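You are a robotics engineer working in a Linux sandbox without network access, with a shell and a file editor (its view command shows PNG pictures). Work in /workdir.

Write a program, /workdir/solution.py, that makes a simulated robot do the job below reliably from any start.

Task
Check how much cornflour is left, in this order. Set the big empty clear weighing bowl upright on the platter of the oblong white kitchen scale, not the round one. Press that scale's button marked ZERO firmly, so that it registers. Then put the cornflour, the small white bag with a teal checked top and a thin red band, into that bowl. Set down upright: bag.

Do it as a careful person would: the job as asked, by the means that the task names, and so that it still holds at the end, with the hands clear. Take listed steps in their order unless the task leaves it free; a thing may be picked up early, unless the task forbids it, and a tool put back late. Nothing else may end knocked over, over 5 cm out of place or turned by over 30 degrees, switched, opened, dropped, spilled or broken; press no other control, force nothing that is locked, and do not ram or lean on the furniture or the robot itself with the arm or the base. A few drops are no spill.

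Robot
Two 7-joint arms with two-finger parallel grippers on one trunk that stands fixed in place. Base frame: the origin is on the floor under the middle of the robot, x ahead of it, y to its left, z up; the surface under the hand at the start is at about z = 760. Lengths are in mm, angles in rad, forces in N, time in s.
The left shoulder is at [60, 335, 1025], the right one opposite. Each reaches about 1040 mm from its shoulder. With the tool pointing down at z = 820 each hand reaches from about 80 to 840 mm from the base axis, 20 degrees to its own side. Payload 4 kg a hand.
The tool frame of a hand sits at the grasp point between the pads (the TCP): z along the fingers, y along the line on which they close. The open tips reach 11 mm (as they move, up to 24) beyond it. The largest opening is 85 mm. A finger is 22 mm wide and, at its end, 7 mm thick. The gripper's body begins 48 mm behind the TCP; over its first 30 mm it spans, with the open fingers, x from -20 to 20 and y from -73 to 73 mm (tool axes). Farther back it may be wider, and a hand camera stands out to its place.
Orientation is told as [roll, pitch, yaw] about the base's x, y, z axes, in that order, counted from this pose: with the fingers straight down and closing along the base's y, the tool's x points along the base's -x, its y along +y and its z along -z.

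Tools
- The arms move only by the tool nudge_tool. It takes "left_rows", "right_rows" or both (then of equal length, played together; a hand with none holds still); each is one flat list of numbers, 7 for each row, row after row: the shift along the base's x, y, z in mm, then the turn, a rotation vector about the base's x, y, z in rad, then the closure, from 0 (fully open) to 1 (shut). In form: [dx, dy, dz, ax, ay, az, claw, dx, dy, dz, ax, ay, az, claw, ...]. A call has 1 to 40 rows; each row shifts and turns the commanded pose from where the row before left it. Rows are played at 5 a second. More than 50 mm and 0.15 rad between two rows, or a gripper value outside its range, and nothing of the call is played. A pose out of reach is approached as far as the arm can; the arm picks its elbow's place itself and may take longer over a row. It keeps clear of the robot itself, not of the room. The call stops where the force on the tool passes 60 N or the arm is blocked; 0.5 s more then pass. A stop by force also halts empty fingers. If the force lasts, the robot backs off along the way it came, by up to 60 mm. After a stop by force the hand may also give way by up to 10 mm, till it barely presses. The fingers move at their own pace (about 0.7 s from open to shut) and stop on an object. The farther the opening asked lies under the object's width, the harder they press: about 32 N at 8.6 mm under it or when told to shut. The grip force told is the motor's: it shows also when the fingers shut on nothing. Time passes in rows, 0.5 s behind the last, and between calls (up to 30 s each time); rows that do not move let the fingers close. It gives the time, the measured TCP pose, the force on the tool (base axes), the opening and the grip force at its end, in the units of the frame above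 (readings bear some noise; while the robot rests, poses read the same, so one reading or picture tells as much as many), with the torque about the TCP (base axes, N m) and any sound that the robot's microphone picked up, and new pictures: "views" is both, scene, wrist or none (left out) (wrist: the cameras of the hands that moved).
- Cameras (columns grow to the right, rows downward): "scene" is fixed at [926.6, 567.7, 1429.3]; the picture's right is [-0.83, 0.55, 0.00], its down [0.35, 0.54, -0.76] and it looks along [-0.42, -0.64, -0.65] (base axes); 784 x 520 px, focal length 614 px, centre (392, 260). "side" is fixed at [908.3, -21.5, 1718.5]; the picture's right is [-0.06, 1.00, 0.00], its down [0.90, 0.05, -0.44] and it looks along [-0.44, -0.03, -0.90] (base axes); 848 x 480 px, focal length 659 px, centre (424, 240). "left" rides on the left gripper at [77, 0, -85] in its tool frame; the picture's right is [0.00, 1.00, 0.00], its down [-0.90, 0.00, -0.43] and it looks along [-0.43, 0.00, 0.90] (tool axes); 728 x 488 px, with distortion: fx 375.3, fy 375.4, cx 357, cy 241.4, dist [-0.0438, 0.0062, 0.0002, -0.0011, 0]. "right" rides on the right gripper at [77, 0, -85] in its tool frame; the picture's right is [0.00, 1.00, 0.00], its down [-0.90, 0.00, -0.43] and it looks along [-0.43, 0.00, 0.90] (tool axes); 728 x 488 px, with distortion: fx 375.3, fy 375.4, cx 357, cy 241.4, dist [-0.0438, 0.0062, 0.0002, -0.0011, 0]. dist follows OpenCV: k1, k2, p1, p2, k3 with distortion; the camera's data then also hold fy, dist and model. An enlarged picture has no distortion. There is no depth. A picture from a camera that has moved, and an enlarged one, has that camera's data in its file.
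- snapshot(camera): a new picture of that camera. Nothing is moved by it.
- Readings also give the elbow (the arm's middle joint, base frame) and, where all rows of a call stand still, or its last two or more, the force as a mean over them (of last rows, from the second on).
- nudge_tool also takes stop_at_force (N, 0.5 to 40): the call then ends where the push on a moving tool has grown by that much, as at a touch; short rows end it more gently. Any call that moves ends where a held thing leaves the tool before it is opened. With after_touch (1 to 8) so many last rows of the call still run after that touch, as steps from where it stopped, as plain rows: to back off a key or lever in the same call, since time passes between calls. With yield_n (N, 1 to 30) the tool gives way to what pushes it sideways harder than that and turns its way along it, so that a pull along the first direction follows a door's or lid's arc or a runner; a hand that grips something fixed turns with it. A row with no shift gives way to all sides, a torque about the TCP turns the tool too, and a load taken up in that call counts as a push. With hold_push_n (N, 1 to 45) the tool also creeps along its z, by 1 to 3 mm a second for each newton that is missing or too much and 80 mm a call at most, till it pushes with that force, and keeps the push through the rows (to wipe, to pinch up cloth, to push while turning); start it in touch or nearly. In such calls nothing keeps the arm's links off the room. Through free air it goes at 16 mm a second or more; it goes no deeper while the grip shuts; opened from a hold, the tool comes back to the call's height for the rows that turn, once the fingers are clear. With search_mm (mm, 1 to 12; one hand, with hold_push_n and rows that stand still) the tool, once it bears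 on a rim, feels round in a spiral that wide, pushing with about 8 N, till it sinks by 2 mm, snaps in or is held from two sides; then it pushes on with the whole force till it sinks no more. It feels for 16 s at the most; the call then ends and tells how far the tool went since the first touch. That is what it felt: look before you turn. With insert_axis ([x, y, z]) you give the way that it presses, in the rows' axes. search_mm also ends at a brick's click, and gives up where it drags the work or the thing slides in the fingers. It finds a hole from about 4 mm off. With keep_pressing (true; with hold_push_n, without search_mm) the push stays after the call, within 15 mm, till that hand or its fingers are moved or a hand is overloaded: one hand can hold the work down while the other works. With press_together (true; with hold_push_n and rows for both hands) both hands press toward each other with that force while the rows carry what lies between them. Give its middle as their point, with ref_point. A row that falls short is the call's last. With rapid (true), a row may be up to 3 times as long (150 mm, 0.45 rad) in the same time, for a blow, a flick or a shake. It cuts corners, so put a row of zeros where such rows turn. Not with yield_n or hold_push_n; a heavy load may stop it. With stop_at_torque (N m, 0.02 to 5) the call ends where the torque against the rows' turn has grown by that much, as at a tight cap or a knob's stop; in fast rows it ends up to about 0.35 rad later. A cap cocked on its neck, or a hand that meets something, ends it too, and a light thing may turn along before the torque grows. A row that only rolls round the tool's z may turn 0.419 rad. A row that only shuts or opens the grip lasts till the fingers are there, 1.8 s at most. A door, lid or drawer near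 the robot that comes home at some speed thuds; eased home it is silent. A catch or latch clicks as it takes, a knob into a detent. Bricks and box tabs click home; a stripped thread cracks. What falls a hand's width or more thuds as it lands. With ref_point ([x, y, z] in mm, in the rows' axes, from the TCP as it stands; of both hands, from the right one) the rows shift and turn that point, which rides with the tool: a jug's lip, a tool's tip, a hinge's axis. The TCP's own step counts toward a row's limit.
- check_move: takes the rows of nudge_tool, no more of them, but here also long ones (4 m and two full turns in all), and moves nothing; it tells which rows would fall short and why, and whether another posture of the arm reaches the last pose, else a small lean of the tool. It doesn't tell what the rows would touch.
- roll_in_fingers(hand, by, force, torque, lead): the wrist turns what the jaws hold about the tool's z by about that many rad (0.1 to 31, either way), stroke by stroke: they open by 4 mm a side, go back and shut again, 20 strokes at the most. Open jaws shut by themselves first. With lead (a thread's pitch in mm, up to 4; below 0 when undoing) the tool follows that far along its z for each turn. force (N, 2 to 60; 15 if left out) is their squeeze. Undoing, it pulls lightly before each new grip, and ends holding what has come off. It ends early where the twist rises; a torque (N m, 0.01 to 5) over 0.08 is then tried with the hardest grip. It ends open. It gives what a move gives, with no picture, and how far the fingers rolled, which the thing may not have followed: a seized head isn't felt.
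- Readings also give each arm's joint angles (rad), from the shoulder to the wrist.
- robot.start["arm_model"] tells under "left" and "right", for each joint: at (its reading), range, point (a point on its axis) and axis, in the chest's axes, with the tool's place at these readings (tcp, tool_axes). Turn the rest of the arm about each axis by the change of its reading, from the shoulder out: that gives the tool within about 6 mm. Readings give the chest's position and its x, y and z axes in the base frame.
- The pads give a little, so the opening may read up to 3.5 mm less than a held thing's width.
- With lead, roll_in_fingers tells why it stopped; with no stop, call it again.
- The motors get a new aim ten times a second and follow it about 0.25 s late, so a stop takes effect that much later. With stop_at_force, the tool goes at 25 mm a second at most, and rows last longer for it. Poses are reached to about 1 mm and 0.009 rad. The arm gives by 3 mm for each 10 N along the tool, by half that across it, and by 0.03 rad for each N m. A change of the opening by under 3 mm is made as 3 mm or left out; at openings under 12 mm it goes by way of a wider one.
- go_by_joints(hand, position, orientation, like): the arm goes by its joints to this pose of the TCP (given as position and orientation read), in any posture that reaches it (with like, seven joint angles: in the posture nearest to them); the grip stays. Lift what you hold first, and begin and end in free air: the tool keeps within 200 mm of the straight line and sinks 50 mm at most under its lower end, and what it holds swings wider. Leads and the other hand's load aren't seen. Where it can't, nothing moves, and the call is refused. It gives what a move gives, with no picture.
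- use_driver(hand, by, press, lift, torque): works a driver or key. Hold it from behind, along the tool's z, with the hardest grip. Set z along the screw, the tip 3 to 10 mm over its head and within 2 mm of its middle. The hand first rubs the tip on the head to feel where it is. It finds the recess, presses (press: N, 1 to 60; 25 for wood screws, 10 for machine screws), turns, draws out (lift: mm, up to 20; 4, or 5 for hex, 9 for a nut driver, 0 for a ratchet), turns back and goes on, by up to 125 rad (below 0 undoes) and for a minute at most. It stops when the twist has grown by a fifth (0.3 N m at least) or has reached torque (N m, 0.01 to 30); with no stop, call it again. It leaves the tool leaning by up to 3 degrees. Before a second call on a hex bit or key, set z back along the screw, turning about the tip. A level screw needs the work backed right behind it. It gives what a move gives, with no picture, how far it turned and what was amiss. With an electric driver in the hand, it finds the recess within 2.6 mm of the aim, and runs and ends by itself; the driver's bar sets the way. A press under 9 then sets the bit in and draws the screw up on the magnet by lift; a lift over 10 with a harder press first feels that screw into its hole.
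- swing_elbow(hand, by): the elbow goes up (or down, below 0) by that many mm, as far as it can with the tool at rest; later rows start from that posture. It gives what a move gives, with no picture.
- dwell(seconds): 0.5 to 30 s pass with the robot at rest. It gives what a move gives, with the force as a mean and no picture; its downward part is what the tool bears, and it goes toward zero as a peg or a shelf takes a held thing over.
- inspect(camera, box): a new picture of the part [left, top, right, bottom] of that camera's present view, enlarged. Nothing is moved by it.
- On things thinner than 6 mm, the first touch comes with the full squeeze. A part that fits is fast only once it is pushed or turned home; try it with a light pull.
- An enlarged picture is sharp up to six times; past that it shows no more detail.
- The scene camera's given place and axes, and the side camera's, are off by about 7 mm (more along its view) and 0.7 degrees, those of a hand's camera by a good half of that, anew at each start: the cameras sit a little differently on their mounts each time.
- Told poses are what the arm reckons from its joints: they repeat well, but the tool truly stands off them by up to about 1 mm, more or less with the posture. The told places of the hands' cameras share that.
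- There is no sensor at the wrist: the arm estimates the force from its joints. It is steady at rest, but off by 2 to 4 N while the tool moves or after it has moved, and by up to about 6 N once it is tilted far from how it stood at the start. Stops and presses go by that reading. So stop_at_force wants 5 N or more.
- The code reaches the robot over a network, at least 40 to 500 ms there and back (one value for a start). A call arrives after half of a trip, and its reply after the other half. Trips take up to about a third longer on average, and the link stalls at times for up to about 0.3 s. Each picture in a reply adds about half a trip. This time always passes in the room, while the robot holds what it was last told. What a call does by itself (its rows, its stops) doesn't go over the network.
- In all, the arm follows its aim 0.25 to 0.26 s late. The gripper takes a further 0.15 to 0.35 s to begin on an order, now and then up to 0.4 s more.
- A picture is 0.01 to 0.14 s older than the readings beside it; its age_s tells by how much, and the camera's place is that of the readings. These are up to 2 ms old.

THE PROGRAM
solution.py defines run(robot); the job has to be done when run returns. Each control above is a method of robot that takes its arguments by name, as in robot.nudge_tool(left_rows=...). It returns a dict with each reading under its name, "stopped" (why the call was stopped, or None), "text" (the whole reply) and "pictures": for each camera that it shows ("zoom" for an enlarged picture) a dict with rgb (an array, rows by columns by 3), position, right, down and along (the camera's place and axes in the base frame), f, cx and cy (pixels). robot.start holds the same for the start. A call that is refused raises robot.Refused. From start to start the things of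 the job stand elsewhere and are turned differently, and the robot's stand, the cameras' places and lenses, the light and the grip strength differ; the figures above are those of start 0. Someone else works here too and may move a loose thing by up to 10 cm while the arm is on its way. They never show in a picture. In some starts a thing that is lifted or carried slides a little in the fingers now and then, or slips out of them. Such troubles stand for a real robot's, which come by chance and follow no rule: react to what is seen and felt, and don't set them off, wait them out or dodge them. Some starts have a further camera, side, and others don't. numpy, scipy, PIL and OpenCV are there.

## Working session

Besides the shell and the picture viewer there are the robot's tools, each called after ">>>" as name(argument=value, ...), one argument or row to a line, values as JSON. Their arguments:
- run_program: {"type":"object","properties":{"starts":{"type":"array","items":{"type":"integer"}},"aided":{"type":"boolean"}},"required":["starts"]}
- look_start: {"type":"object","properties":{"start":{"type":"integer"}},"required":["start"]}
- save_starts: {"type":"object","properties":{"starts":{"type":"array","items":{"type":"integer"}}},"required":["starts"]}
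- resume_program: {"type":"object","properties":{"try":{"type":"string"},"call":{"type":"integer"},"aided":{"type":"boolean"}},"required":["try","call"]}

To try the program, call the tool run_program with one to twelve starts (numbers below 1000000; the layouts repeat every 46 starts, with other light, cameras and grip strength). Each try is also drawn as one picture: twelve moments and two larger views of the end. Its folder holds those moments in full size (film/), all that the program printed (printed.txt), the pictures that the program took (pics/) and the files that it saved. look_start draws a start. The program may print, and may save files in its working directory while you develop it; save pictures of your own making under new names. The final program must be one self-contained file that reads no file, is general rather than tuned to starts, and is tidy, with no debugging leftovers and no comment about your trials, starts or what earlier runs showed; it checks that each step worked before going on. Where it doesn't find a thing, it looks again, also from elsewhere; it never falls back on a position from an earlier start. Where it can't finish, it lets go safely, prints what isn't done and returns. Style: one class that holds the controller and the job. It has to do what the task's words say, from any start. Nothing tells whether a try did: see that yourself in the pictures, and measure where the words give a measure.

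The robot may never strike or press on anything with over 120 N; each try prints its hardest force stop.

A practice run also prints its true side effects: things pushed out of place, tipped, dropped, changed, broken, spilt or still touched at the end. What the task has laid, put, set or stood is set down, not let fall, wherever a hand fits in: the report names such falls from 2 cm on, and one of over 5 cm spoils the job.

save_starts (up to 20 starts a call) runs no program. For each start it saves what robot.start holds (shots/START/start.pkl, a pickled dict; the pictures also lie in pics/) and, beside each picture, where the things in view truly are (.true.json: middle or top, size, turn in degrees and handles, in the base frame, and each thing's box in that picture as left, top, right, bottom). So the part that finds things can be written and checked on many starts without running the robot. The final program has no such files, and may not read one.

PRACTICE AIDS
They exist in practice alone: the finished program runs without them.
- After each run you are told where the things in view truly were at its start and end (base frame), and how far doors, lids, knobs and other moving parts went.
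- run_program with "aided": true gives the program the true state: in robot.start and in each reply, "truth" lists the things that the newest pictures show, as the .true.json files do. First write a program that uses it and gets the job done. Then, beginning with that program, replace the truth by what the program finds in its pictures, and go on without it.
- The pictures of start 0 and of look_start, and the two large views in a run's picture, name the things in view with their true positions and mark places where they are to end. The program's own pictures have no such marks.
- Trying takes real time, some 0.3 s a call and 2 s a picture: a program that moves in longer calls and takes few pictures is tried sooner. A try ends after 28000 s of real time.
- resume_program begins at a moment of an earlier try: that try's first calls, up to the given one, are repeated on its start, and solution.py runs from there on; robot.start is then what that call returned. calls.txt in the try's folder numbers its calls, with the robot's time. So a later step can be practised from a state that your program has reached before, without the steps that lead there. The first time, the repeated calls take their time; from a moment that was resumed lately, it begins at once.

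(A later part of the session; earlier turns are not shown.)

```bash
cd /workdir; sed -n 330,640p dev/main.py
```

```text
        peak = np.unravel_index(best.argmax(), best.shape)
        found.append(np.r_[spots[peak], z, best_yaw[peak]])
        best[norm(spots - spots[peak], axis=2) < 40] = -1
    return found


def fit_outline(name, view, near, reach):
    """Places of an outline within reach of near, with their matches."""
    model = OUTLINES[name][0]
    field = edge_field(shade(view))
    coarse, fine = [blur(field, sigma) for sigma in (3.5, 1.6)]
    for guess in scan_outline(name, [view], near[:2] + [[-reach], [reach]], near[2], 3):
        guess, _ = climb(lambda p: edge_match(view, coarse, *placed(p, model)), guess, [4, 4, 0, 0.04])
        yield climb(lambda p: edge_match(view, fine, *placed(p, model)), guess, [1, 1, 0, 0.01])


def colours(rgb, white):
    """Per pixel: lightness, how much it has the hue of the bag's checks, and how vivid it is."""
    soft = blur(rgb, 0.8)
    lightness, light = soft.mean(2) / white, np.log(soft + 12)
    tint = light - light.mean(2, keepdims=True)
    unclipped = np.where(soft.max(2) < 246, lightness, 0)
    tint -= np.median(tint[unclipped >= np.percentile(unclipped, 75)], 0)
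    red, green, blue = tint.transpose(2, 0, 1)
    teal = green - red - 1.5 * np.abs(blue - green - 0.3 * (green - red))
    return lightness, teal * (lightness > 0.3) * (soft[..., 0] < 248), np.ptp(tint, axis=2)


def white_level(view):
    return np.percentile(view['rgb'].mean(2), 90)


def close_up(view, point, reach=100, cell=1.25):
    """A view aimed at a point, with masks of pale teal checks, of unhidden and of vivid parts."""
    ray = point - view['position']
    along = ray / norm(ray)
    right = np.cross(view['down'], along)
    right /= norm(right)
    down = np.cross(along, right)
    marks = np.arange(-reach + cell / 2, reach, cell)
    rgb = sample(view['rgb'], pixels(view, point + marks[:, None] * right + marks[:, None, None] * down))
    lightness, teal, vivid = colours(rgb, white_level(view))
    _, parts = cv2.connectedComponents(morph(np.uint8(teal > 0.024), cv2.MORPH_OPEN, 4))
    checks = np.zeros(teal.shape, np.uint8)
    for label in np.setdiff1d(parts[teal > 0.09], 0):
        part = parts == label
        if np.median(lightness[part]) > 0.42 and np.percentile(teal[part], 80) < 0.26:
            checks[part] = 1
    checks = morph(checks, cv2.MORPH_CLOSE, 15)
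    hidden = (lightness < 0.3) & ((vivid < 0.25) | (lightness < 0.05))
    return dict(position=view['position'], right=right, down=down, along=along, f=norm(ray) / cell,
                cx=reach / cell, cy=reach / cell, checks=blur(checks, 1.5), clear=blur(1 - 0.7 * hidden, 1.5),
                vivid=blur((vivid > 0.3) & ~hidden & (checks == 0), 7))


def teal_spots(view, z):
    """Where teal patches of about the bag's size would be, if they are at the height z."""
    teal = colours(view['rgb'], white_level(view))[1]
    _, _, stats, middles = cv2.connectedComponentsWithStats(morph(np.uint8(teal > 0.08), cv2.MORPH_CLOSE, 15))
    for area, middle in zip(stats[1:, cv2.CC_STAT_AREA], middles[1:]):
        point = on_level(view, middle, z)
        size = area * ((point - view['position']) @ view['along'] / view['f']) ** 2
        if 60 < size < 6000 and point[0] > 100 and min(gap(point, at) for at in SHOULDER.values()) < 970:
            yield point


def top_match(shot, points, areas):
    """Overlap of the model's checked top with the checks in a close-up, from 0 to 1."""
    ray = shot['position'] - points
    shown = np.maximum((ray * areas).sum(-1), 0) * shot['f'] ** 2 / (ray * ray).sum(-1) ** 1.5
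    where, seen = pixels(shot, points), shot['checks'].sum()
    both = np.minimum((shown * sample(shot['checks'], where)).sum(1), seen)
    overlap = 2 * both / ((shown * sample(shot['clear'], where)).sum(1) + seen)
    return overlap - sample(shot['vivid'], where).mean(1)


def fit_bag(view, near, reach):
    """Places of the upright bag within reach of near, either way round, with their matches."""
    middle, z = BAG[:, 0].mean(0), near[2]
    done = []
    for spot in teal_spots(view, z + middle[2]):
        if gap(spot, near) > reach + 40:
            continue
        shot = close_up(view, spot)
        if shot['checks'].sum() < 200:
            continue
        centre = on_level(shot, np.argwhere(shot['checks'] > 0.5).mean(0)[::-1], z + middle[2])
        if any(gap(centre, other) < 5 for other in done):
            continue
        done.append(centre)

        def score(places):
            return top_match(shot, *placed(places, BAG))

        trials = np.array([[*(centre - turned(middle, yaw))[:2] + (dx, dy), z, yaw]
                           for yaw in rad(np.arange(0, 360, 10)) for dx in (-7, 0, 7) for dy in (-7, 0, 7)])
        scores = score(trials)
        first = trials[scores.argmax()]
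        flipped = trials[np.where(np.cos(trials[:, 3] - first[3]) < 0, scores, -1).argmax()]
        for trial in (first, flipped):
            yield climb(score, trial, [5, 5, 0, 0.15], 100)


def locate(name, view, near, slack=0):
    """A thing's place as a view shows it, or None. Within slack of near a weaker match will do."""
    def expected(place):
        return gap(place, near) < slack and abs(wrap(place[3] - near[3], SYMMETRY[name])) < 0.45

    reach = 130 if near[2] == TABLE else 45
    fits = fit_bag(view, near, reach) if name == 'bag' else fit_outline(name, view, near, reach)
    place, match = max(fits, key=lambda fit: fit[1] + 0.09 * expected(fit[0]), default=(near, 0))
    sure, likely = MATCHES[name]
    return place if match > (likely if expected(place) else sure) else None


def candidates(name, views):
    """The two likeliest places of a thing on the whole table."""
    if name != 'bag':
        return scan_outline(name, views, WORK_AREA, TABLE, 2)
    fits = [fit for view in views for fit in fit_bag(view, [0, 0, TABLE], np.inf) if fit[1] > 0.5]
    found = []
    for place, _ in sorted(fits, key=lambda fit: -fit[1]):
        if all(gap(place, other) > 80 for other in found):
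            found.append(place)
    return found[:2]


# ---------------------------------------------------------------- the robot and its job

class Weighing:
    """Drives both arms through the job. A step that cannot be done raises RuntimeError."""

    def __init__(self, robot):
        self.robot = robot
        self.state = robot.start
        self.claw = dict.fromkeys(SIDE, 0.0)
        self.fixed = [camera for camera in robot.start['pictures'] if camera not in SIDE]
        self.offset = {}
        self.first_views = {camera: self.corrected(camera, view)
                            for camera, view in robot.start['pictures'].items()}
        self.at = {}
        self.free_spot = None
        self.visited = []

    # ---- moving

    def reading(self, hand):
        turn = Rotation.from_euler('xyz', self.state[hand + '_orientation'])
        return np.array(self.state[hand + '_position']), turn.as_matrix() * [-1, 1, -1]

    def tool(self, hand):
        """The hand's pose, with its heading counted as far round as the last joint has turned."""
        tcp, axes = self.reading(hand)
        heading, roll, lean = Rotation.from_matrix(axes * [1, -1, -1]).as_euler('ZXY')
        p = pose(tcp, heading, roll, -lean)
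        wound = bearing(self.wrist(hand, p)) - SIDE[hand] * self.state[hand + '_joint angles'][6]
        p[3] = wound + wrap(heading - wound)
        return p

    def wrist(self, hand, p):
        return back(p, WRIST)[:3] - SHOULDER[hand]

    def unwound(self, hand, p):
        """The same pose with the last joint least turned."""
        outward = bearing(self.wrist(hand, p))
        return pose(p[:3], outward + wrap(p[3] - outward), *p[4:])

    def strain(self, hand, *poses):
        """How near the worst of these poses comes to the arm's limits; infinite beyond them."""
        worst = 0.0
        for p in poses:
            wrist = self.wrist(hand, p)
            span, twist = norm(wrist), abs(p[3] - bearing(wrist))
            if not 270 < span < 728 or norm(wrist[:2]) < 150 or twist > 2.9:
                return np.inf
            worst = max(worst, (max(0, span - 660) / 45) ** 2 + (max(0, 380 - span) / 70) ** 2
                        + (max(0, twist - 1.8) / 0.7) ** 2)
        return worst

    def rows(self, hand, poses, step, turn):
        rows = []
        for a, b in zip([self.tool(hand), *poses], poses):
            count = np.ceil(max(norm(b[:3] - a[:3]) / step, np.abs(b[3:] - a[3:]).sum() / turn, 1))
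            stages = np.linspace(a, b, int(count) + 1)
            for p, q in zip(stages, stages[1:]):
                spin = Rotation.from_matrix(frame(q) @ frame(p).T).as_rotvec()
                rows.append([*(q[:3] - p[:3]), *spin, self.claw[hand]])
        return np.array(rows)

    def reaches(self, hand, *poses):
        rows = self.rows(hand, poses, 250, 0.7)
        try:
            reply = self.robot.check_move(**{hand + '_rows': rows.ravel().tolist()})
        except self.robot.Refused:
            return False
        return 'every row is in reach' in reply['text']

    def move(self, hand, *poses, step=45, turn=0.14, **options):
        """Goes straight from pose to pose, and tells whether the hand arrived."""
        rows = self.rows(hand, poses, step, turn)
        for first in range(0, len(rows), 40):
            try:
                self.state = self.robot.nudge_tool(
                    **{hand + '_rows': rows[first:first + 40].ravel().tolist()}, **options)
            except self.robot.Refused:
                return False
            if self.state['stopped']:
                return False
        miss = np.abs(self.tool(hand) - poses[-1])
        return miss[:3].max() < 5 and miss[3:].max() < 0.05

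    def grip(self, hand, *closures):
        """Goes through these closures and repeats the last, as a thing that turns in the jaws may end a call."""
        self.claw[hand] = closures[-1]
        for stages in (closures, closures[-1:]):
            rows = np.outer(stages, [0, 0, 0, 0, 0, 0, 1])
            self.state = self.robot.nudge_tool(**{hand + '_rows': rows.ravel().tolist()})

    def rest(self, hand):
        return self.unwound(hand, pose([330, SIDE[hand] * 590, 1060], SIDE[hand] * 0.7))

    def park(self, *hands):
        for hand in hands:
            here = self.tool(hand)
            if norm(here[:3] - self.rest(hand)[:3]) > 30:
                self.move(hand, raised(here), self.rest(hand))

    def route(self, hand, goal, *onward):
        """A way to goal above everything on the table, from which the arm can go on, or None."""
        self.park('left' if hand == 'right' else 'right')
        here = self.tool(hand)
        if norm(here[:3] - goal[:3]) < 30 and np.abs(here[3:] - goal[3:]).max() < 0.3:
            ways = [[goal]]
        else:
            ways = [[raised(here), *via, raised(goal), goal] for via in ([], [self.rest(hand)])]
        return next((way for way in ways if self.reaches(hand, *way, *onward)), None)

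    def begin(self, plans, closure=0.0):
        """Goes to the first pose of the easiest plan that an arm can follow, shunning those tried before.

        Returns that plan's hand and poses, or twice None.
        """
        def price(plan):
            cost, hand, (first, *_) = plan
            travel = gap(first, here[hand]) / 1000 + 0.1 * abs(first[3] - here[hand][3])
            return cost + travel + 2 * sum(alike(first, p) for p in self.visited)

        here = {hand: self.tool(hand) for hand in SIDE}
        stops = 0
        for _, hand, poses in sorted((plan for plan in plans if np.isfinite(plan[0])), key=price)[:80]:
            way = stops < 3 and self.route(hand, *poses)
            if way:
                self.visited.append(poses[0])
                self.claw[hand] = closure
                if self.move(hand, *way):
                    return hand, poses
                stops += 1
        return None, None

    # ---- seeing

    def corrected(self, camera, view):
        """The view with its camera's place put right, as far as that is known."""
        if camera in SIDE and camera not in self.offset and self.state[camera + '_grip_width'] > 84:
            shift, match = mount_error(view, *self.reading(camera))
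            if match > 0.55:
                self.offset[camera] = shift
        if camera not in self.offset:
            return dict(view, doubt=6 if camera in SIDE else 15)
        return dict(view, position=view['position'] + self.offset[camera] @ camera_axes(view), doubt=5)

    def picture(self, camera):
        return self.corrected(camera, self.robot.snapshot(camera=camera)['pictures'][camera])

    def align_fixed_cameras(self):
        """Shifts the fixed cameras so that they show the scale where a hand's camera measured it."""
        for camera in self.fixed:
            view = self.first_views[camera]
            place = locate('scale', view, self.at['scale'], slack=50)
            if place is not None and gap(place, self.at['scale']) < 50:
                self.offset[camera] = camera_axes(view) @ (self.at['scale'] - place)[:3]

    def aligned_cameras(self):
        return [camera for camera in self.fixed if camera in self.offset]

    def look_at(self, place, distance=320):
        """Brings the camera of the handier hand above a place, and returns that hand."""
        point, plans = place[:3] + [0, 0, 50], []
        for hand, pitch, swing in itertools.product(SIDE, rad([25, 45, 60, 5]), rad([0, 40, -40])):
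            p = pose([0, 0, 0], bearing(point - SHOULDER[hand]) + swing, 0, pitch)
            p[:3] = point - frame(p) @ (CAMERA_AT + distance * CAMERA_ALONG + [-30, 0, 0])
            p = self.unwound(hand, p)
            plans.append((self.strain(hand, p) + 2 * abs(pitch - rad(25)) + abs(swing), hand, [p]))
        return self.begin(plans)[0]

    def sight(self, name, *cameras, near=None, slack=8):
        """Measures a thing near its last place, with the first of these cameras that shows it."""
        for camera in cameras:
            place = locate(name, self.picture(camera), self.at[name] if near is None else near, slack)
            if place is not None:
                self.at[name] = place
                return True
        return False

    def guesses(self, name):
        """Where a thing may be: as last known, as seen with the arms aside, then as seen from the hands."""
        yield from [self.at[name]] if name in self.at else candidates(name, list(self.first_views.values()))
        self.park(*SIDE)
        yield from candidates(name, [self.picture(camera) for camera in self.fixed])
        for x, y in LOOKOUTS:
            hand = self.look_at(np.array([x, y, TABLE]), distance=380)
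```

```bash
cd /workdir; sed -n 640,1000p dev/main.py; cat dev/dbg.py; cat dev/odd.sh
```

```text
            hand = self.look_at(np.array([x, y, TABLE]), distance=380)
            if hand:
                yield from candidates(name, [self.picture(hand)])

    def find(self, name):
        """Searches the table and the scale for a thing, and confirms it from close by."""
        for guess in self.guesses(name):
            guess = np.r_[guess[:2], TABLE, guess[3]]
            if name != 'scale' and gap(guess, self.at['scale']) < 95:
                guess[:3] = *self.at['scale'][:2], GOAL_LEVEL[name]
            hand = self.look_at(guess)
            if hand and self.sight(name, hand, near=guess, slack=0):
                return
        raise RuntimeError(f'the {name} is not seen standing anywhere')

    # ---- planning

    def key_point(self):
        scale = self.at['scale']
        return scale[:3] + turned(ZERO_KEY, scale[3])

    def goal(self, name):
        """The place where a thing belongs; the bowl has a long side towards ZERO."""
        if name == 'bag':
            return self.at['bowl'] + [0, 0, BOWL_FLOOR, 0]
        scale = self.at['scale']
        return np.r_[scale[:2], PLATTER, bearing(self.key_point() - scale[:3]) + np.pi / 2]

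    def bowl_plans(self, goal):
        """Ways to pinch the bowl's wall and carry it to goal, with the hand off the far side of the scale."""
        bowl, bag = self.at['bowl'], self.at['bag']
        passes_bag = norm(np.linspace(bowl[:2], goal[:2], 20) - bag[:2], axis=1).min() < 230
        lift = (TABLE + 155 if passes_bag else PLATTER + 48) - bowl[2]
        most_turn = 4 if bowl[2] == TABLE else 1
        for hand, wall, flip, pitch in itertools.product(SIDE, range(4), (1, -1), rad([0, 15, -15, 30, -30])):
            side, (radius, slope), long_side = bowl[3] + wall * np.pi / 2, BOWL_WALLS[wall % 2], wall % 2
            point = bowl[:3] + turned([radius - 16 * np.sin(slope), 0, BOWL_HEIGHT - 16 * np.cos(slope)], side)
            grasp = self.unwound(hand, pose(point, side - flip * np.pi / 2, -flip * slope, pitch))
            hull = np.vstack([p[:3] + HAND_HULL @ frame(p).T for p in (grasp, back(grasp, 40))])
            room = norm(hull[hull[:, 2] < bowl[2] + 135, :2] - bag[:2], axis=1).min() - 55
            ends = [goal[3] - np.pi / 2] if long_side else [goal[3], goal[3] - np.pi]
            for end, laps in itertools.product(ends, (0, 1, -1)):
                turn = wrap(end - side) + laps * 2 * np.pi
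                if room > 5 and abs(turn) < most_turn:
                    poses = [back(grasp, 110), grasp, *carry_path(grasp, bowl, goal, turn, grasp[4], lift)]
                    cost = self.strain(hand, *poses, back(poses[-1], 90))
                    cost += 2 * abs(pitch) + abs(turn) / 2 + 3 * (1 - long_side) + max(0, 45 - room) / 15
                    yield cost, hand, poses

    def bag_ending(self, hand, grasp, goal):
        """The cost and the turn of the easiest way to stand the held bag at goal, best lengthwise."""
        endings = []
        for heading in rad(np.arange(-180, 180, 12)):
            last = self.unwound(hand, moved_along(rolled(grasp, 0), self.at['bag'], goal, heading - grasp[3]))
            turn = last[3] - grasp[3]
            cost = self.strain(hand, last, up(last, 96)) + abs(np.sin(heading - goal[3])) + 0.3 * abs(turn)
            endings.append((cost, turn))
        return min(endings)

    def bag_plans(self, goal):
        """Ways to carry the bag to goal, with the best hundred grasps that allow it."""
        bag, plans = self.at['bag'], []
        lift = PLATTER + BOWL_HEIGHT + 35 - bag[2]
        for (cost, own), hand in itertools.product(BAG_GRASPS, SIDE):
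            grasp = self.unwound(hand, moved_along(own, np.zeros(4), bag, bag[3]))
            cost += self.strain(hand, grasp, back(grasp, 110))
            if np.isfinite(cost):
                extra, turn = self.bag_ending(hand, grasp, goal)
                path = carry_path(grasp, bag, goal, turn, 0, lift)
                cost += extra + 0.2 * self.strain(hand, *path)
            if np.isfinite(cost):
                plans.append((cost, hand, [back(grasp, 110), grasp, *path]))
            if len(plans) == 100:
                break
        return plans

    def key_plans(self):
        """Ways to put the shut fingers on ZERO, leaning away from the bowl's rim."""
        key = self.key_point()
        for hand, pitch, swing in itertools.product(SIDE, rad([30, 38]), rad([0, 12, -12])):
            p = pose(key, bearing(self.at['scale'][:3] - key) + swing, 0, pitch)
            p[:3] -= frame(p) @ FINGERTIP
            p = self.unwound(hand, p)
            poses = [up(back(p, 130), 20), up(back(p, 50), 12), up(p, 12), p]
            yield self.strain(hand, raised(poses[0]), *poses) + 4 * abs(swing) + 5 * pitch, hand, poses

    # ---- handling

    def holds(self, name, hand):
        if name == 'bowl':
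            return 1.2 < self.state[hand + '_grip_width'] < 9
        return self.state[hand + '_finger_force'] > 3

    def close_in(self, name, hand, grasp):
        """Goes down to the grasp by sight. Returns the grasp reached, or None if the thing has gone."""
        for distance in (110, 45, 0):
            guard = {} if distance else {'stop_at_force': 12}
            if distance < 110 and not self.move(hand, back(grasp, distance), step=20, **guard):
                return None
            was = self.at[name]
            if not self.sight(name, hand) and distance:
                return None
            turn = wrap(self.at[name][3] - was[3], SYMMETRY[name])
            if gap(self.at[name], was) > 12 or abs(turn) > 0.2:
                return None
            if distance:
                grasp = moved_along(grasp, was, self.at[name], turn)
            else:
                self.at[name] = was
        return grasp

    def let_go(self, name, hand):
        """Opens by stages, since fingers that spring open can drag a soft thing along."""
        _, shut, loose = CLOSURES[name]
        self.grip(hand, *np.arange(shut - 0.1, loose + 0.05, -0.1), loose)
        self.move(hand, back(self.tool(hand), 110), step=25)

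    def set_down(self, name, hand, last):
        """Lowers what the hand holds until it stands, and only then lets go."""
        self.move(hand, up(last, 40), step=15)
        for _ in range(2):
            self.move(hand, up(last, -5 if name == 'bowl' else -3), step=4, stop_at_force=6)
            if self.tool(hand)[2] < last[2] + 8:
                break
        self.let_go(name, hand)

    def carry(self, name, hand, path):
        """Lifts what the hand holds and takes it along the path; tells whether it came along."""
        return (self.holds(name, hand) and self.move(hand, path[0], step=20)
                and self.holds(name, hand) and self.move(hand, *path[1:], step=30, turn=0.12)
                and self.holds(name, hand))

    def take_aim(self, name):
        """Brings a hand above a thing. If no arm spans the whole way, a free spot serves as a halfway goal."""
        plans = self.bowl_plans if name == 'bowl' else self.bag_plans
        for goal in (self.goal(name), self.free_spot):
            if goal is not self.free_spot or gap(goal, self.at[name]) > 100:
                hand, poses = self.begin(plans(goal), CLOSURES[name][0])
                if hand:
                    return hand, poses, goal
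        raise RuntimeError(f'no arm can carry the {name} to its place')

    def transfer(self, name):
        """One try at taking a thing to its goal. Tells whether it was seen where the try left it."""
        hand, (above, planned, *path), goal = self.take_aim(name)
        grasp = self.close_in(name, hand, planned)
        if grasp is None:
            self.move(hand, above, step=25)
            return self.sight(name, hand)
        place, turn, roll = self.at[name], path[-1][3] - grasp[3], path[-1][4]
        path = carry_path(grasp, place, goal, turn, roll, path[0][2] - planned[2])
        self.grip(hand, CLOSURES[name][1])
        if self.carry(name, hand, path):
            if goal is not self.free_spot:
                self.sight('scale' if name == 'bowl' else 'bowl', hand, *self.aligned_cameras())
                goal = self.goal(name)
            last = rolled(moved_along(grasp, place, goal, turn), roll)
            if self.move(hand, up(last, path[-1][2] - last[2]), step=20):
                self.set_down(name, hand, last)
                self.at[name] = np.r_[goal[:3], place[3] + turn]
                return self.sight(name, hand, slack=25)
        here = self.tool(hand)
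        if self.holds(name, hand):
            nearest = np.argmin([gap(p, here) for p in path])
            self.move(hand, *path[nearest::-1], step=30, turn=0.12)
            self.set_down(name, hand, grasp)
        else:
            self.at[name] = moved_along(place, grasp, here, here[3] - grasp[3])
            self.let_go(name, hand)
        return False

    def stands_at_goal(self, name, leeway=0):
        place, goal = self.at[name], self.goal(name)
        return place[2] == goal[2] and gap(place, goal) < GOAL_RADIUS[name] + leeway

    def other_views(self, place):
        """Pictures of a place from the fixed cameras with the arms aside, then from a hand."""
        self.park(*SIDE)
        yield from map(self.picture, self.aligned_cameras())
        hand = self.look_at(place)
        if hand:
            yield self.picture(hand)

    def bag_is_upright(self):
        """A bag that has toppled can pass for upright in one view, so a second one has to agree."""
        place = self.at['bag']
        seconds = (locate('bag', view, place, slack=20) for view in self.other_views(place))
        return any(second is not None and gap(second, place) < 20 for second in seconds)

    def bowl_has_stayed(self):
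        self.find('bowl')
        return self.stands_at_goal('bowl', leeway=14)

    def deliver(self, name):
        """Carries a thing until it is seen standing at its goal."""
        for _ in range(8):
            if not self.transfer(name):
                self.find(name)
            if self.stands_at_goal(name) and (name != 'bag' or self.bag_is_upright()):
                return
        raise RuntimeError(f'the {name} did not come to stand in its place')

    def press_zero(self):
        """Presses ZERO, deeper each time, until it clicks."""
        for depth in (7, 8, 9, 11):
            hand, poses = self.begin(self.key_plans())
            if not hand:
                raise RuntimeError('no arm reaches the ZERO key')
            was = self.at['scale']
            if not self.sight('scale', hand):
                self.find('scale')
                continue
            *way, key = [moved_along(p, was, self.at['scale'], wrap(self.at['scale'][3] - was[3])) for p in poses]
            self.claw[hand] = 1.0
            clicked = False
            if self.move(hand, *way, step=20):
                self.move(hand, up(key, 3), step=5)
                self.move(hand, up(key, -depth), up(key, -depth), step=2.5)
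                clicked = 'click' in str(self.state.get('heard'))
            self.move(hand, up(key, 14), way[0], step=25)
            if clicked:
                return
        raise RuntimeError('the ZERO key did not click')

    # ---- the job

    def prepare(self):
        self.find('scale')
        self.align_fixed_cameras()
        self.find('bag')
        self.find('bowl')
        self.free_spot = self.at['bowl']

    def tare(self):
        """Zeroes the scale, and does so anew if the bowl has had to be put back."""
        for _ in range(3):
            self.press_zero()
            if self.bowl_has_stayed():
                return
            self.deliver('bowl')
        raise RuntimeError('the bowl does not stay on the platter')

    def review(self):
        if not self.bowl_has_stayed():
            raise RuntimeError('the filled bowl has shifted off the middle of the platter')

    def run(self):
        steps = [('find the scale, the bowl and the cornflour', self.prepare),
                 ('set the bowl on the platter', lambda: self.deliver('bowl')),
                 ('press ZERO', self.tare),
                 ('stand the cornflour in the bowl', lambda: self.deliver('bag')),
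                 ('leave the bowl on the platter', self.review)]
        try:
            while steps:
                steps[0][1]()
                del steps[0]
            print('Done: the cornflour stands in the bowl on the zeroed scale.')
        except RuntimeError as trouble:
            print(f'Stopped, as {trouble}. Not done: ' + '; '.join(text for text, _ in steps) + '.')
        self.park(*SIDE)


def run(robot):
    Weighing(robot).run()


# ======== development logging ========
import functools as _ft, time as _time, pickle as _pk
_LOG=open('log.txt','a',buffering=1);_DEPTH=[0];_N=[0]
def _fmt(x):
    if isinstance(x,np.ndarray):
        x=x.astype(float).copy()
        if x.ndim==1 and len(x) in(4,6):x[3:]=np.degrees(x[3:])
        return str(np.round(x).astype(int).tolist()).replace(' ','') if x.size<8 else 'arr'
    if isinstance(x,(float,np.floating)):return '%.2f'%x
    if isinstance(x,(list,tuple)):return '('+','.join(_fmt(y) for y in x[:4])+')'
    if isinstance(x,dict):return 'view'
    return str(x)
def _wrapm(name,quiet=None):
    f=getattr(Weighing,name)
    @_ft.wraps(f)
    def g(self,*a,**k):
        if quiet is None:print('%4.0f'%self.state['time'],' '*_DEPTH[0]+name,*map(_fmt,a),file=_LOG)
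        _DEPTH[0]+=1
        try:r=f(self,*a,**k)
        finally:_DEPTH[0]-=1
        t=quiet(self,r,*a) if quiet else (None if r is None else '-> '+_fmt(r))
        if t:print('%4.0f'%self.state['time'],' '*_DEPTH[0]+name,t,file=_LOG)
        return r
    setattr(Weighing,name,g)
for _n in('find','transfer','press_zero','set_down','stand_up'):
    if hasattr(Weighing,_n):_wrapm(_n)
_wrapm('begin',lambda s,r,*a:'%s %s'%(r[0],_fmt([r[1][min(1,len(r[1])-1)],r[1][-1]]) if r[0] else 'NO PLAN'))
_wrapm('stands_at_goal',lambda s,r,*a:'%s %s'%(a[0],r))
_wrapm('bag_is_upright',lambda s,r,*a:'goal up %s'%r)
_wrapm('close_in',lambda s,r,*a:None if r is not None else 'GONE')
_wrapm('sight',lambda s,r,*a:None if r else 'NOT SEEN '+a[0])
_wrapm('reaches',lambda s,r,*a:None if r else 'no '+a[0])
_wrapm('move',lambda s,r,*a:(('HEARD %s F %s '%(s.state['heard'],s.state[a[0]+'_contact_force'])) if s.state.get('heard') else '')+('' if r else 'SHORT %s %s %s'%(a[0],_fmt(s.tool(a[0])-a[-1]),str(s.state['stopped'])[:60])))
_wrapm('grip',lambda s,r,*a:'%s %.2f w %s f %s'%(a[0],a[-1],s.state[a[0]+'_grip_width'],s.state[a[0]+'_finger_force']))
def _wrapf(name,show):
    f=globals()[name]
    def g(*a,**k):
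        t=_time.process_time();r=f(*a,**k);print('    ',' '*_DEPTH[0]+show(r,*a),'%.1fs'%(_time.process_time()-t),file=_LOG);return r
    globals()[name]=g
def _listed(name):
    f=globals()[name];globals()[name]=lambda *a:sorted(f(*a),key=lambda x:-x[1])
_listed('fit_outline');_listed('fit_bag')
_wrapf('fit_outline',lambda r,*a:a[0]+' '+a[1].get('cam','')+' '+_fmt(r[:1]))
_wrapf('fit_bag',lambda r,*a:'bag '+a[0].get('cam','')+' '+_fmt(r[:2]))
_wrapf('mount_error',lambda r,*a:'mount '+_fmt(r))
_corr=Weighing.corrected
def _c(self,camera,view):
    v=dict(_corr(self,camera,view),cam='%s#%d'%(camera,_N[0]))
    _pk.dump(dict(v,rgb=cv2.imencode('.png',v['rgb'])[1]),open('v%03d_%s.pkl'%(_N[0],camera),'wb'));_N[0]+=1
    return v
Weighing.corrected=_c
#!/bin/bash
for n in "$@"; do for d in /workdir/runs/$(printf %03d $n)_*; do echo "== $(basename $d): $(grep -E "NOT SEEN|GONE|SHORT|HEARD|grip .* (1.00|0.87) |stand_up|NO PLAN|goal \w+ False" $d/log.txt | grep -vE "SHORT \w+ \[-?[0-2],-?[0-2],-[4-7],|HEARD click" | sed -E 's/ +/ /g; s/stopped in row [0-9]+ \(\w+ hand\): the force on the tool.*/touch/; s/move SHORT//; s/grip //' | cut -c1-110 | tr '\n' ';') $(tail -9 $d/log.txt | grep -E " (bag|bowl) \w+#" | sed -E "s/\),\(\[.*//" | sed -E "s/ +/ /g; s/ [0-9.]+s$//" | tr "\n" " ")"; done; done
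```

>>> run_program(
  starts=[164,178,162,190,150,171,183,165,169,175,176,173],
)

```text
start 164: the program ran to its end; ended at 148 s after 73 calls; force stops 0; side effects: none; picture: runs/034_start164/film.png
truly, at the start (base frame, mm): weighing bowl middle [371.0, -37.0, 793.0], turned -21.0 degrees; scale platter top [722.0, -282.0, 800.0], turned -90.0 degrees; scale zero button middle [632.0, -229.0, 787.0], slid to -0.0 (shut 0.0, open 2.0); cornflour bag middle [385.0, 297.0, 822.0], turned -32.0 degrees; scale bowl top [371.0, -37.0, 764.0], turned -21.0 degrees; dough ball middle [632.0, 194.0, 773.0]; dough ball middle [614.0, 247.0, 773.0]; dough ball middle [674.0, 197.0, 774.0]; dough piece middle [701.0, 79.0, 770.0]; dough ball middle [662.0, 244.0, 774.0]; dough piece middle [705.0, 20.0, 772.0]; work tray middle [708.0, 19.0, 774.0], turned -86.0 degrees; dough piece middle [716.0, 3.0, 773.0]; dough ball middle [720.0, 201.0, 773.0]; dough ball middle [661.0, 295.0, 772.0]; dough ball middle [705.0, 248.0, 772.0]
truly, at the end (base frame, mm): weighing bowl middle [722.0, -284.0, 833.0], turned 61.0 degrees; scale platter top [722.0, -282.0, 800.0], turned -90.0 degrees; scale zero button middle [632.0, -229.0, 787.0], slid to -0.0 (shut 0.0, open 2.0); cornflour bag middle [732.0, -275.0, 866.0]; scale bowl top [722.0, -284.0, 804.0], turned 61.0 degrees
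truly, parts that move: scale zero button slides from 0 (shut) to 2 (open) mm: -0 at the start, -0 to 1.5 on the way, -0 at the end; scale power button slides from 0 (shut) to 2 (open) mm: -0 at the start, -0 to -0 on the way, -0 at the end; round scale tare button slides from 0 (shut) to 2 (open) mm: -0 at the start, -0 to -0 on the way, -0 at the end; round scale power button slides from 0 (shut) to 2 (open) mm: -0 at the start, -0 to -0 on the way, -0 at the end
Done: the cornflour stands in the bowl on the zeroed scale.

start 178: the program ran to its end; ended at 122 s after 71 calls; force stops 0; side effects: none; picture: runs/034_start178/film.png
truly, at the start (base frame, mm): weighing bowl middle [405.0, -201.0, 793.0], turned 176.0 degrees; scale platter top [722.0, -382.0, 800.0], turned -90.0 degrees; scale zero button middle [632.0, -329.0, 787.0], slid to -0.0 (shut 0.0, open 2.0); cornflour bag middle [333.0, 314.0, 822.0], turned 101.0 degrees; scale bowl top [405.0, -201.0, 764.0], turned 176.0 degrees; scale power button middle [704.0, -277.0, 787.0], slid to -0.0 (shut 0.0, open 2.0); kitchen scale middle [704.0, -354.0, 780.0], turned -144.0 degrees; dough ball middle [614.0, 147.0, 773.0]; dough ball middle [632.0, 94.0, 773.0]; spatula middle [684.0, -172.0, 766.0], turned -3.0 degrees; dough ball middle [662.0, 144.0, 774.0]; dough ball middle [674.0, 97.0, 774.0]; dough ball middle [661.0, 195.0, 772.0]; dough piece middle [737.0, -126.0, 771.0]; dough ball middle [704.0, 148.0, 772.0]; dough ball middle [661.0, 239.0, 774.0]
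truly, at the end (base frame, mm): weighing bowl middle [722.0, -384.0, 833.0], turned -121.0 degrees; scale platter top [722.0, -382.0, 800.0], turned -90.0 degrees; scale zero button middle [632.0, -329.0, 787.0], slid to -0.0 (shut 0.0, open 2.0); cornflour bag middle [722.0, -383.0, 866.0]; scale bowl top [722.0, -384.0, 804.0], turned -121.0 degrees
truly, parts that move: scale zero button slides from 0 (shut) to 2 (open) mm: -0 at the start, -0 to 1.5 on the way, -0 at the end; scale power button slides from 0 (shut) to 2 (open) mm: -0 at the start, -0 to -0 on the way, -0 at the end; round scale tare button slides from 0 (shut) to 2 (open) mm: -0 at the start, -0 to -0 on the way, -0 at the end; round scale power button slides from 0 (shut) to 2 (open) mm: -0 at the start, -0 to -0 on the way, -0 at the end
Done: the cornflour stands in the bowl on the zeroed scale.

start 162: the program ran to its end; ended at 112 s after 64 calls; force stops 0; side effects: none; picture: runs/034_start162/film.png
truly, at the start (base frame, mm): weighing bowl middle [254.0, 526.0, 793.0], turned 95.0 degrees; scale platter top [672.0, 218.0, 800.0], turned -90.0 degrees; scale zero button middle [582.0, 271.0, 787.0], slid to -0.0 (shut 0.0, open 2.0); cornflour bag middle [422.0, 556.0, 822.0], turned -70.0 degrees; scale bowl top [254.0, 526.0, 764.0], turned 95.0 degrees; kitchen scale middle [654.0, 246.0, 780.0], turned -144.0 degrees
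truly, at the end (base frame, mm): weighing bowl middle [671.0, 213.0, 833.0], turned 57.0 degrees; scale platter top [672.0, 218.0, 800.0], turned -90.0 degrees; scale zero button middle [583.0, 271.0, 787.0], slid to -0.0 (shut 0.0, open 2.0); cornflour bag middle [679.0, 221.0, 866.0]; scale bowl top [671.0, 213.0, 804.0], turned 57.0 degrees; dough ball middle [582.0, 694.0, 773.0]; dough ball middle [564.0, 747.0, 773.0]; dough ball middle [624.0, 697.0, 774.0]; dough ball middle [612.0, 744.0, 774.0]; dough piece middle [651.0, 579.0, 770.0]; dough piece middle [655.0, 520.0, 772.0]; work tray middle [658.0, 519.0, 774.0], turned -86.0 degrees
truly, parts that move: scale zero button slides from 0 (shut) to 2 (open) mm: -0 at the start, -0 to 1.5 on the way, -0 at the end; scale power button slides from 0 (shut) to 2 (open) mm: -0 at the start, -0 to -0 on the way, -0 at the end; round scale tare button slides from 0 (shut) to 2 (open) mm: -0 at the start, -0 to -0 on the way, -0 at the end; round scale power button slides from 0 (shut) to 2 (open) mm: -0 at the start, -0 to -0 on the way, -0 at the end
Done: the cornflour stands in the bowl on the zeroed scale.

start 190: the program ran to its end; ended at 152 s after 69 calls; force stops 0; side effects: none; picture: runs/034_start190/film.png
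truly, at the start (base frame, mm): weighing bowl middle [565.0, 158.0, 793.0], turned 133.0 degrees; scale platter top [665.0, -286.0, 800.0], turned -135.0 degrees; scale zero button middle [639.0, -184.0, 787.0], slid to -0.0 (shut 0.0, open 2.0); cornflour bag middle [709.0, 260.0, 822.0], turned 123.0 degrees; scale bowl top [565.0, 158.0, 764.0], turned 133.0 degrees; kitchen scale middle [672.0, -253.0, 780.0], turned 171.0 degrees; scale power button middle [726.0, -198.0, 787.0], slid to -0.0 (shut 0.0, open 2.0)
truly, at the end (base frame, mm): weighing bowl middle [669.0, -296.0, 833.0], turned 16.0 degrees; scale platter top [665.0, -286.0, 800.0], turned -135.0 degrees; scale zero button middle [639.0, -184.0, 787.0], slid to -0.0 (shut 0.0, open 2.0); cornflour bag middle [667.0, -306.0, 866.0]; scale bowl top [669.0, -296.0, 804.0], turned 16.0 degrees
truly, parts that move: scale zero button slides from 0 (shut) to 2 (open) mm: -0 at the start, -0 to 1.5 on the way, -0 at the end; scale power button slides from 0 (shut) to 2 (open) mm: -0 at the start, -0 to -0 on the way, -0 at the end; round scale tare button slides from 0 (shut) to 2 (open) mm: -0 at the start, -0 to -0 on the way, -0 at the end; round scale power button slides from 0 (shut) to 2 (open) mm: -0 at the start, -0 to -0 on the way, -0 at the end
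Done: the cornflour stands in the bowl on the zeroed scale.

start 150: the program ran to its end; ended at 126 s after 66 calls; force stops 0; side effects: none; picture: runs/034_start150/film.png
truly, at the start (base frame, mm): weighing bowl middle [292.0, 339.0, 793.0], turned 35.0 degrees; scale platter top [672.0, 218.0, 800.0], turned -90.0 degrees; scale zero button middle [582.0, 271.0, 787.0], slid to -0.0 (shut 0.0, open 2.0); cornflour bag middle [381.0, 768.0, 822.0], turned 133.0 degrees; scale bowl top [292.0, 339.0, 764.0], turned 35.0 degrees; dough piece middle [655.0, 520.0, 772.0]; dough ball middle [582.0, 694.0, 773.0]; dough piece middle [651.0, 579.0, 770.0]; dough piece middle [667.0, 503.0, 773.0]; work tray middle [658.0, 519.0, 774.0], turned -86.0 degrees; spatula middle [634.0, 428.0, 766.0], turned -3.0 degrees; dough ball middle [564.0, 747.0, 773.0]; dough ball middle [624.0, 697.0, 774.0]; dough piece middle [687.0, 474.0, 771.0]; kitchen scale middle [654.0, 246.0, 780.0], turned -144.0 degrees
truly, at the end (base frame, mm): weighing bowl middle [674.0, 217.0, 833.0], turned 58.0 degrees; scale platter top [672.0, 218.0, 800.0], turned -90.0 degrees; scale zero button middle [583.0, 271.0, 787.0], slid to -0.0 (shut 0.0, open 2.0); cornflour bag middle [669.0, 213.0, 866.0]; scale bowl top [674.0, 217.0, 804.0], turned 58.0 degrees; dough ball middle [582.0, 694.0, 773.0]; dough ball middle [564.0, 747.0, 773.0]; dough ball middle [624.0, 697.0, 774.0]; dough ball middle [612.0, 744.0, 774.0]; dough piece middle [651.0, 579.0, 770.0]; dough piece middle [655.0, 520.0, 772.0]; work tray middle [658.0, 519.0, 774.0], turned -86.0 degrees; dough ball middle [611.0, 795.0, 772.0]
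truly, parts that move: scale zero button slides from 0 (shut) to 2 (open) mm: -0 at the start, -0 to 1.5 on the way, -0 at the end; scale power button slides from 0 (shut) to 2 (open) mm: -0 at the start, -0 to -0 on the way, -0 at the end; round scale tare button slides from 0 (shut) to 2 (open) mm: -0 at the start, -0 to -0 on the way, -0 at the end; round scale power button slides from 0 (shut) to 2 (open) mm: -0 at the start, -0 to -0 on the way, -0 at the end
Done: the cornflour stands in the bowl on the zeroed scale.

start 171: the program ran to its end; ended at 152 s after 75 calls; force stops 0; side effects: none; picture: runs/034_start171/film.png
truly, at the start (base frame, mm): weighing bowl middle [706.0, 153.0, 793.0], turned 126.0 degrees; scale platter top [735.0, -286.0, 800.0], turned -135.0 degrees; scale zero button middle [710.0, -184.0, 787.0], slid to -0.0 (shut 0.0, open 2.0); cornflour bag middle [796.0, 320.0, 822.0], turned 149.0 degrees; scale bowl top [706.0, 153.0, 764.0], turned 126.0 degrees; kitchen scale middle [743.0, -253.0, 780.0], turned 171.0 degrees; scale power button middle [797.0, -198.0, 787.0], slid to -0.0 (shut 0.0, open 2.0); round scale tare button middle [791.0, -375.0, 782.0], slid to -0.0 (shut 0.0, open 2.0); round scale power button middle [817.0, -374.0, 782.0], slid to -0.0 (shut 0.0, open 2.0); spatula middle [857.0, -110.0, 766.0], turned -48.0 degrees
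truly, at the end (base frame, mm): weighing bowl middle [737.0, -287.0, 833.0], turned 16.0 degrees; scale platter top [735.0, -286.0, 800.0], turned -135.0 degrees; scale zero button middle [710.0, -184.0, 787.0], slid to -0.0 (shut 0.0, open 2.0); cornflour bag middle [734.0, -297.0, 866.0]; scale bowl top [737.0, -287.0, 804.0], turned 16.0 degrees
truly, parts that move: scale zero button slides from 0 (shut) to 2 (open) mm: -0 at the start, -0 to 1.5 on the way, -0 at the end; scale power button slides from 0 (shut) to 2 (open) mm: -0 at the start, -0 to -0 on the way, -0 at the end; round scale tare button slides from 0 (shut) to 2 (open) mm: -0 at the start, -0 to -0 on the way, -0 at the end; round scale power button slides from 0 (shut) to 2 (open) mm: -0 at the start, -0 to -0 on the way, -0 at the end
Done: the cornflour stands in the bowl on the zeroed scale.

start 183: the program ran to its end; ended at 164 s after 76 calls; force stops 0; side effects: none; picture: runs/034_start183/film.png
truly, at the start (base frame, mm): weighing bowl middle [542.0, -5.0, 793.0], turned 155.0 degrees; scale platter top [700.0, -321.0, 800.0], turned -135.0 degrees; scale zero button middle [675.0, -220.0, 787.0], slid to -0.0 (shut 0.0, open 2.0); cornflour bag middle [952.0, 437.0, 822.0], turned -128.0 degrees; scale bowl top [542.0, -5.0, 764.0], turned 155.0 degrees; kitchen scale middle [707.0, -288.0, 780.0], turned 171.0 degrees; scale power button middle [761.0, -233.0, 787.0], slid to -0.0 (shut 0.0, open 2.0); round scale tare button middle [756.0, -410.0, 782.0], slid to -0.0 (shut 0.0, open 2.0); spatula middle [821.0, -146.0, 766.0], turned -48.0 degrees; round scale power button middle [782.0, -410.0, 782.0], slid to -0.0 (shut 0.0, open 2.0); flour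 bowl middle [770.0, -498.0, 816.0], turned -130.0 degrees; round scale middle [770.0, -476.0, 774.0], turned -179.0 degrees
truly, at the end (base frame, mm): weighing bowl middle [706.0, -322.0, 833.0], turned -162.0 degrees; scale platter top [700.0, -321.0, 800.0], turned -135.0 degrees; scale zero button middle [675.0, -220.0, 787.0], slid to -0.0 (shut 0.0, open 2.0); cornflour bag middle [695.0, -324.0, 866.0]; scale bowl top [706.0, -322.0, 804.0], turned -162.0 degrees
truly, parts that move: scale zero button slides from 0 (shut) to 2 (open) mm: -0 at the start, -0 to 1.5 on the way, -0 at the end; scale power button slides from 0 (shut) to 2 (open) mm: -0 at the start, -0 to -0 on the way, -0 at the end; round scale tare button slides from 0 (shut) to 2 (open) mm: -0 at the start, -0 to -0 on the way, -0 at the end; round scale power button slides from 0 (shut) to 2 (open) mm: -0 at the start, -0 to -0 on the way, -0 at the end
Done: the cornflour stands in the bowl on the zeroed scale.

start 165: the program ran to its end; ended at 145 s after 68 calls; force stops 0; side effects: none; picture: runs/034_start165/film.png
truly, at the start (base frame, mm): weighing bowl middle [573.0, 88.0, 793.0], turned 50.0 degrees; scale platter top [665.0, -286.0, 800.0], turned -135.0 degrees; scale zero button middle [639.0, -184.0, 787.0], slid to -0.0 (shut 0.0, open 2.0); cornflour bag middle [796.0, 326.0, 822.0], turned 74.0 degrees; scale bowl top [573.0, 88.0, 764.0], turned 50.0 degrees; kitchen scale middle [672.0, -253.0, 780.0], turned 171.0 degrees; scale power button middle [726.0, -198.0, 787.0], slid to -0.0 (shut 0.0, open 2.0); round scale tare button middle [720.0, -375.0, 782.0], slid to -0.0 (shut 0.0, open 2.0); round scale power button middle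 [746.0, -374.0, 782.0], slid to -0.0 (shut 0.0, open 2.0); spatula middle [786.0, -110.0, 766.0], turned -48.0 degrees; flour bowl middle [735.0, -463.0, 816.0], turned -130.0 degrees; round scale middle [734.0, -441.0, 774.0], turned -179.0 degrees; dough piece middle [857.0, -115.0, 771.0]
truly, at the end (base frame, mm): weighing bowl middle [666.0, -285.0, 833.0], turned 15.0 degrees; scale platter top [665.0, -286.0, 800.0], turned -135.0 degrees; scale zero button middle [639.0, -184.0, 787.0], slid to -0.0 (shut 0.0, open 2.0); cornflour bag middle [666.0, -286.0, 866.0]; scale bowl top [666.0, -285.0, 804.0], turned 15.0 degrees
truly, parts that move: scale zero button slides from 0 (shut) to 2 (open) mm: -0 at the start, -0 to 1.5 on the way, -0 at the end; scale power button slides from 0 (shut) to 2 (open) mm: -0 at the start, -0 to -0 on the way, -0 at the end; round scale tare button slides from 0 (shut) to 2 (open) mm: -0 at the start, -0 to -0 on the way, -0 at the end; round scale power button slides from 0 (shut) to 2 (open) mm: -0 at the start, -0 to -0 on the way, -0 at the end
Done: the cornflour stands in the bowl on the zeroed scale.

start 169: the program ran to its end; ended at 134 s after 75 calls; force stops 0; side effects: none; picture: runs/034_start169/film.png
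truly, at the start (base frame, mm): weighing bowl middle [651.0, 118.0, 793.0], turned -54.0 degrees; scale platter top [665.0, -356.0, 800.0], turned -135.0 degrees; scale zero button middle [639.0, -255.0, 787.0], slid to -0.0 (shut 0.0, open 2.0); cornflour bag middle [810.0, 369.0, 822.0], turned 32.0 degrees; scale bowl top [651.0, 118.0, 764.0], turned -54.0 degrees; kitchen scale middle [672.0, -324.0, 780.0], turned 171.0 degrees; scale power button middle [726.0, -269.0, 787.0], slid to -0.0 (shut 0.0, open 2.0); round scale tare button middle [720.0, -445.0, 782.0], slid to -0.0 (shut 0.0, open 2.0); round scale power button middle [746.0, -445.0, 782.0], slid to -0.0 (shut 0.0, open 2.0); spatula middle [786.0, -181.0, 766.0], turned -48.0 degrees; flour bowl middle [735.0, -534.0, 816.0], turned -130.0 degrees; round scale middle [734.0, -512.0, 774.0], turned -179.0 degrees
truly, at the end (base frame, mm): weighing bowl middle [665.0, -356.0, 833.0], turned -165.0 degrees; scale platter top [665.0, -356.0, 800.0], turned -135.0 degrees; scale zero button middle [639.0, -255.0, 787.0], slid to -0.0 (shut 0.0, open 2.0); cornflour bag middle [659.0, -354.0, 866.0]; scale bowl top [665.0, -356.0, 804.0], turned -165.0 degrees
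truly, parts that move: scale zero button slides from 0 (shut) to 2 (open) mm: -0 at the start, -0 to 1.5 on the way, -0 at the end; scale power button slides from 0 (shut) to 2 (open) mm: -0 at the start, -0 to -0 on the way, -0 at the end; round scale tare button slides from 0 (shut) to 2 (open) mm: -0 at the start, -0 to -0 on the way, -0 at the end; round scale power button slides from 0 (shut) to 2 (open) mm: -0 at the start, -0 to -0 on the way, -0 at the end
Done: the cornflour stands in the bowl on the zeroed scale.

start 175: the program ran to its end; ended at 149 s after 75 calls; force stops 0; side effects: none; picture: runs/034_start175/film.png
truly, at the start (base frame, mm): weighing bowl middle [499.0, 38.0, 793.0], turned -147.0 degrees; scale platter top [665.0, -286.0, 800.0], turned -135.0 degrees; scale zero button middle [639.0, -184.0, 787.0], slid to -0.0 (shut 0.0, open 2.0); cornflour bag middle [853.0, 533.0, 822.0], turned 66.0 degrees; scale bowl top [499.0, 38.0, 764.0], turned -147.0 degrees; kitchen scale middle [672.0, -253.0, 780.0], turned 171.0 degrees; scale power button middle [726.0, -198.0, 787.0], slid to -0.0 (shut 0.0, open 2.0)
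truly, at the end (base frame, mm): weighing bowl middle [664.0, -288.0, 833.0], turned -165.0 degrees; scale platter top [665.0, -286.0, 800.0], turned -135.0 degrees; scale zero button middle [639.0, -184.0, 787.0], slid to -0.0 (shut 0.0, open 2.0); cornflour bag middle [663.0, -288.0, 866.0]; scale bowl top [664.0, -288.0, 804.0], turned -165.0 degrees
truly, parts that move: scale zero button slides from 0 (shut) to 2 (open) mm: -0 at the start, -0 to 1.5 on the way, -0 at the end; scale power button slides from 0 (shut) to 2 (open) mm: -0 at the start, -0 to -0 on the way, -0 at the end; round scale tare button slides from 0 (shut) to 2 (open) mm: -0 at the start, -0 to -0 on the way, -0 at the end; round scale power button slides from 0 (shut) to 2 (open) mm: -0 at the start, -0 to -0 on the way, -0 at the end
Done: the cornflour stands in the bowl on the zeroed scale.

start 176: the program ran to its end; ended at 136 s after 67 calls; force stops 0; side effects: none; picture: runs/034_start176/film.png
truly, at the start (base frame, mm): weighing bowl middle [517.0, 39.0, 793.0], turned -122.0 degrees; scale platter top [665.0, -286.0, 800.0], turned -135.0 degrees; scale zero button middle [639.0, -184.0, 787.0], slid to -0.0 (shut 0.0, open 2.0); cornflour bag middle [925.0, 411.0, 822.0], turned 37.0 degrees; scale bowl top [517.0, 39.0, 764.0], turned -122.0 degrees; kitchen scale middle [672.0, -253.0, 780.0], turned 171.0 degrees; scale power button middle [726.0, -198.0, 787.0], slid to -0.0 (shut 0.0, open 2.0); round scale tare button middle [720.0, -375.0, 782.0], slid to -0.0 (shut 0.0, open 2.0); round scale power button middle [746.0, -374.0, 782.0], slid to -0.0 (shut 0.0, open 2.0); flour bowl middle [735.0, -463.0, 816.0], turned -130.0 degrees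; round scale middle [734.0, -441.0, 774.0], turned -179.0 degrees; spatula middle [786.0, -110.0, 766.0], turned -48.0 degrees
truly, at the end (base frame, mm): weighing bowl middle [662.0, -285.0, 833.0], turned -164.0 degrees; scale platter top [665.0, -286.0, 800.0], turned -135.0 degrees; scale zero button middle [639.0, -184.0, 787.0], slid to -0.0 (shut 0.0, open 2.0); cornflour bag middle [655.0, -287.0, 866.0]; scale bowl top [662.0, -285.0, 804.0], turned -164.0 degrees
truly, parts that move: scale zero button slides from 0 (shut) to 2 (open) mm: -0 at the start, -0 to 1.5 on the way, -0 at the end; scale power button slides from 0 (shut) to 2 (open) mm: -0 at the start, -0 to -0 on the way, -0 at the end; round scale tare button slides from 0 (shut) to 2 (open) mm: -0 at the start, -0 to -0 on the way, -0 at the end; round scale power button slides from 0 (shut) to 2 (open) mm: -0 at the start, -0 to -0 on the way, -0 at the end
Done: the cornflour stands in the bowl on the zeroed scale.

start 173: the program ran to its end; ended at 129 s after 64 calls; force stops 0; side effects: none; picture: runs/034_start173/film.png
truly, at the start (base frame, mm): weighing bowl middle [332.0, 434.0, 793.0], turned -24.0 degrees; scale platter top [672.0, 218.0, 800.0], turned -90.0 degrees; scale zero button middle [582.0, 271.0, 787.0], slid to -0.0 (shut 0.0, open 2.0); cornflour bag middle [335.0, 907.0, 822.0], turned -64.0 degrees; scale bowl top [332.0, 434.0, 764.0], turned -24.0 degrees; dough piece middle [655.0, 520.0, 772.0]; spatula middle [634.0, 428.0, 766.0], turned -3.0 degrees; dough piece middle [667.0, 503.0, 773.0]; work tray middle [658.0, 519.0, 774.0], turned -86.0 degrees; dough piece middle [651.0, 579.0, 770.0]; dough ball middle [582.0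, 694.0, 773.0]; dough piece middle [687.0, 474.0, 771.0]; scale power button middle [654.0, 323.0, 787.0], slid to -0.0 (shut 0.0, open 2.0); dough piece middle [697.0, 500.0, 772.0]; dough ball middle [624.0, 697.0, 774.0]; dough ball middle [564.0, 747.0, 773.0]
truly, at the end (base frame, mm): weighing bowl middle [673.0, 215.0, 833.0], turned 59.0 degrees; scale platter top [672.0, 218.0, 800.0], turned -90.0 degrees; scale zero button middle [583.0, 271.0, 787.0], slid to -0.0 (shut 0.0, open 2.0); cornflour bag middle [682.0, 218.0, 866.0]; scale bowl top [673.0, 215.0, 804.0], turned 59.0 degrees; dough ball middle [582.0, 694.0, 773.0]; dough ball middle [564.0, 747.0, 773.0]; dough ball middle [624.0, 697.0, 774.0]; dough ball middle [612.0, 744.0, 774.0]; dough piece middle [651.0, 579.0, 770.0]; dough piece middle [655.0, 520.0, 772.0]; work tray middle [658.0, 519.0, 774.0], turned -86.0 degrees
truly, parts that move: scale zero button slides from 0 (shut) to 2 (open) mm: -0 at the start, -0 to 1.5 on the way, -0 at the end; scale power button slides from 0 (shut) to 2 (open) mm: -0 at the start, -0 to -0 on the way, -0 at the end; round scale tare button slides from 0 (shut) to 2 (open) mm: -0 at the start, -0 to -0 on the way, -0 at the end; round scale power button slides from 0 (shut) to 2 (open) mm: -0 at the start, -0 to -0 on the way, -0 at the end
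Done: the cornflour stands in the bowl on the zeroed scale.
```

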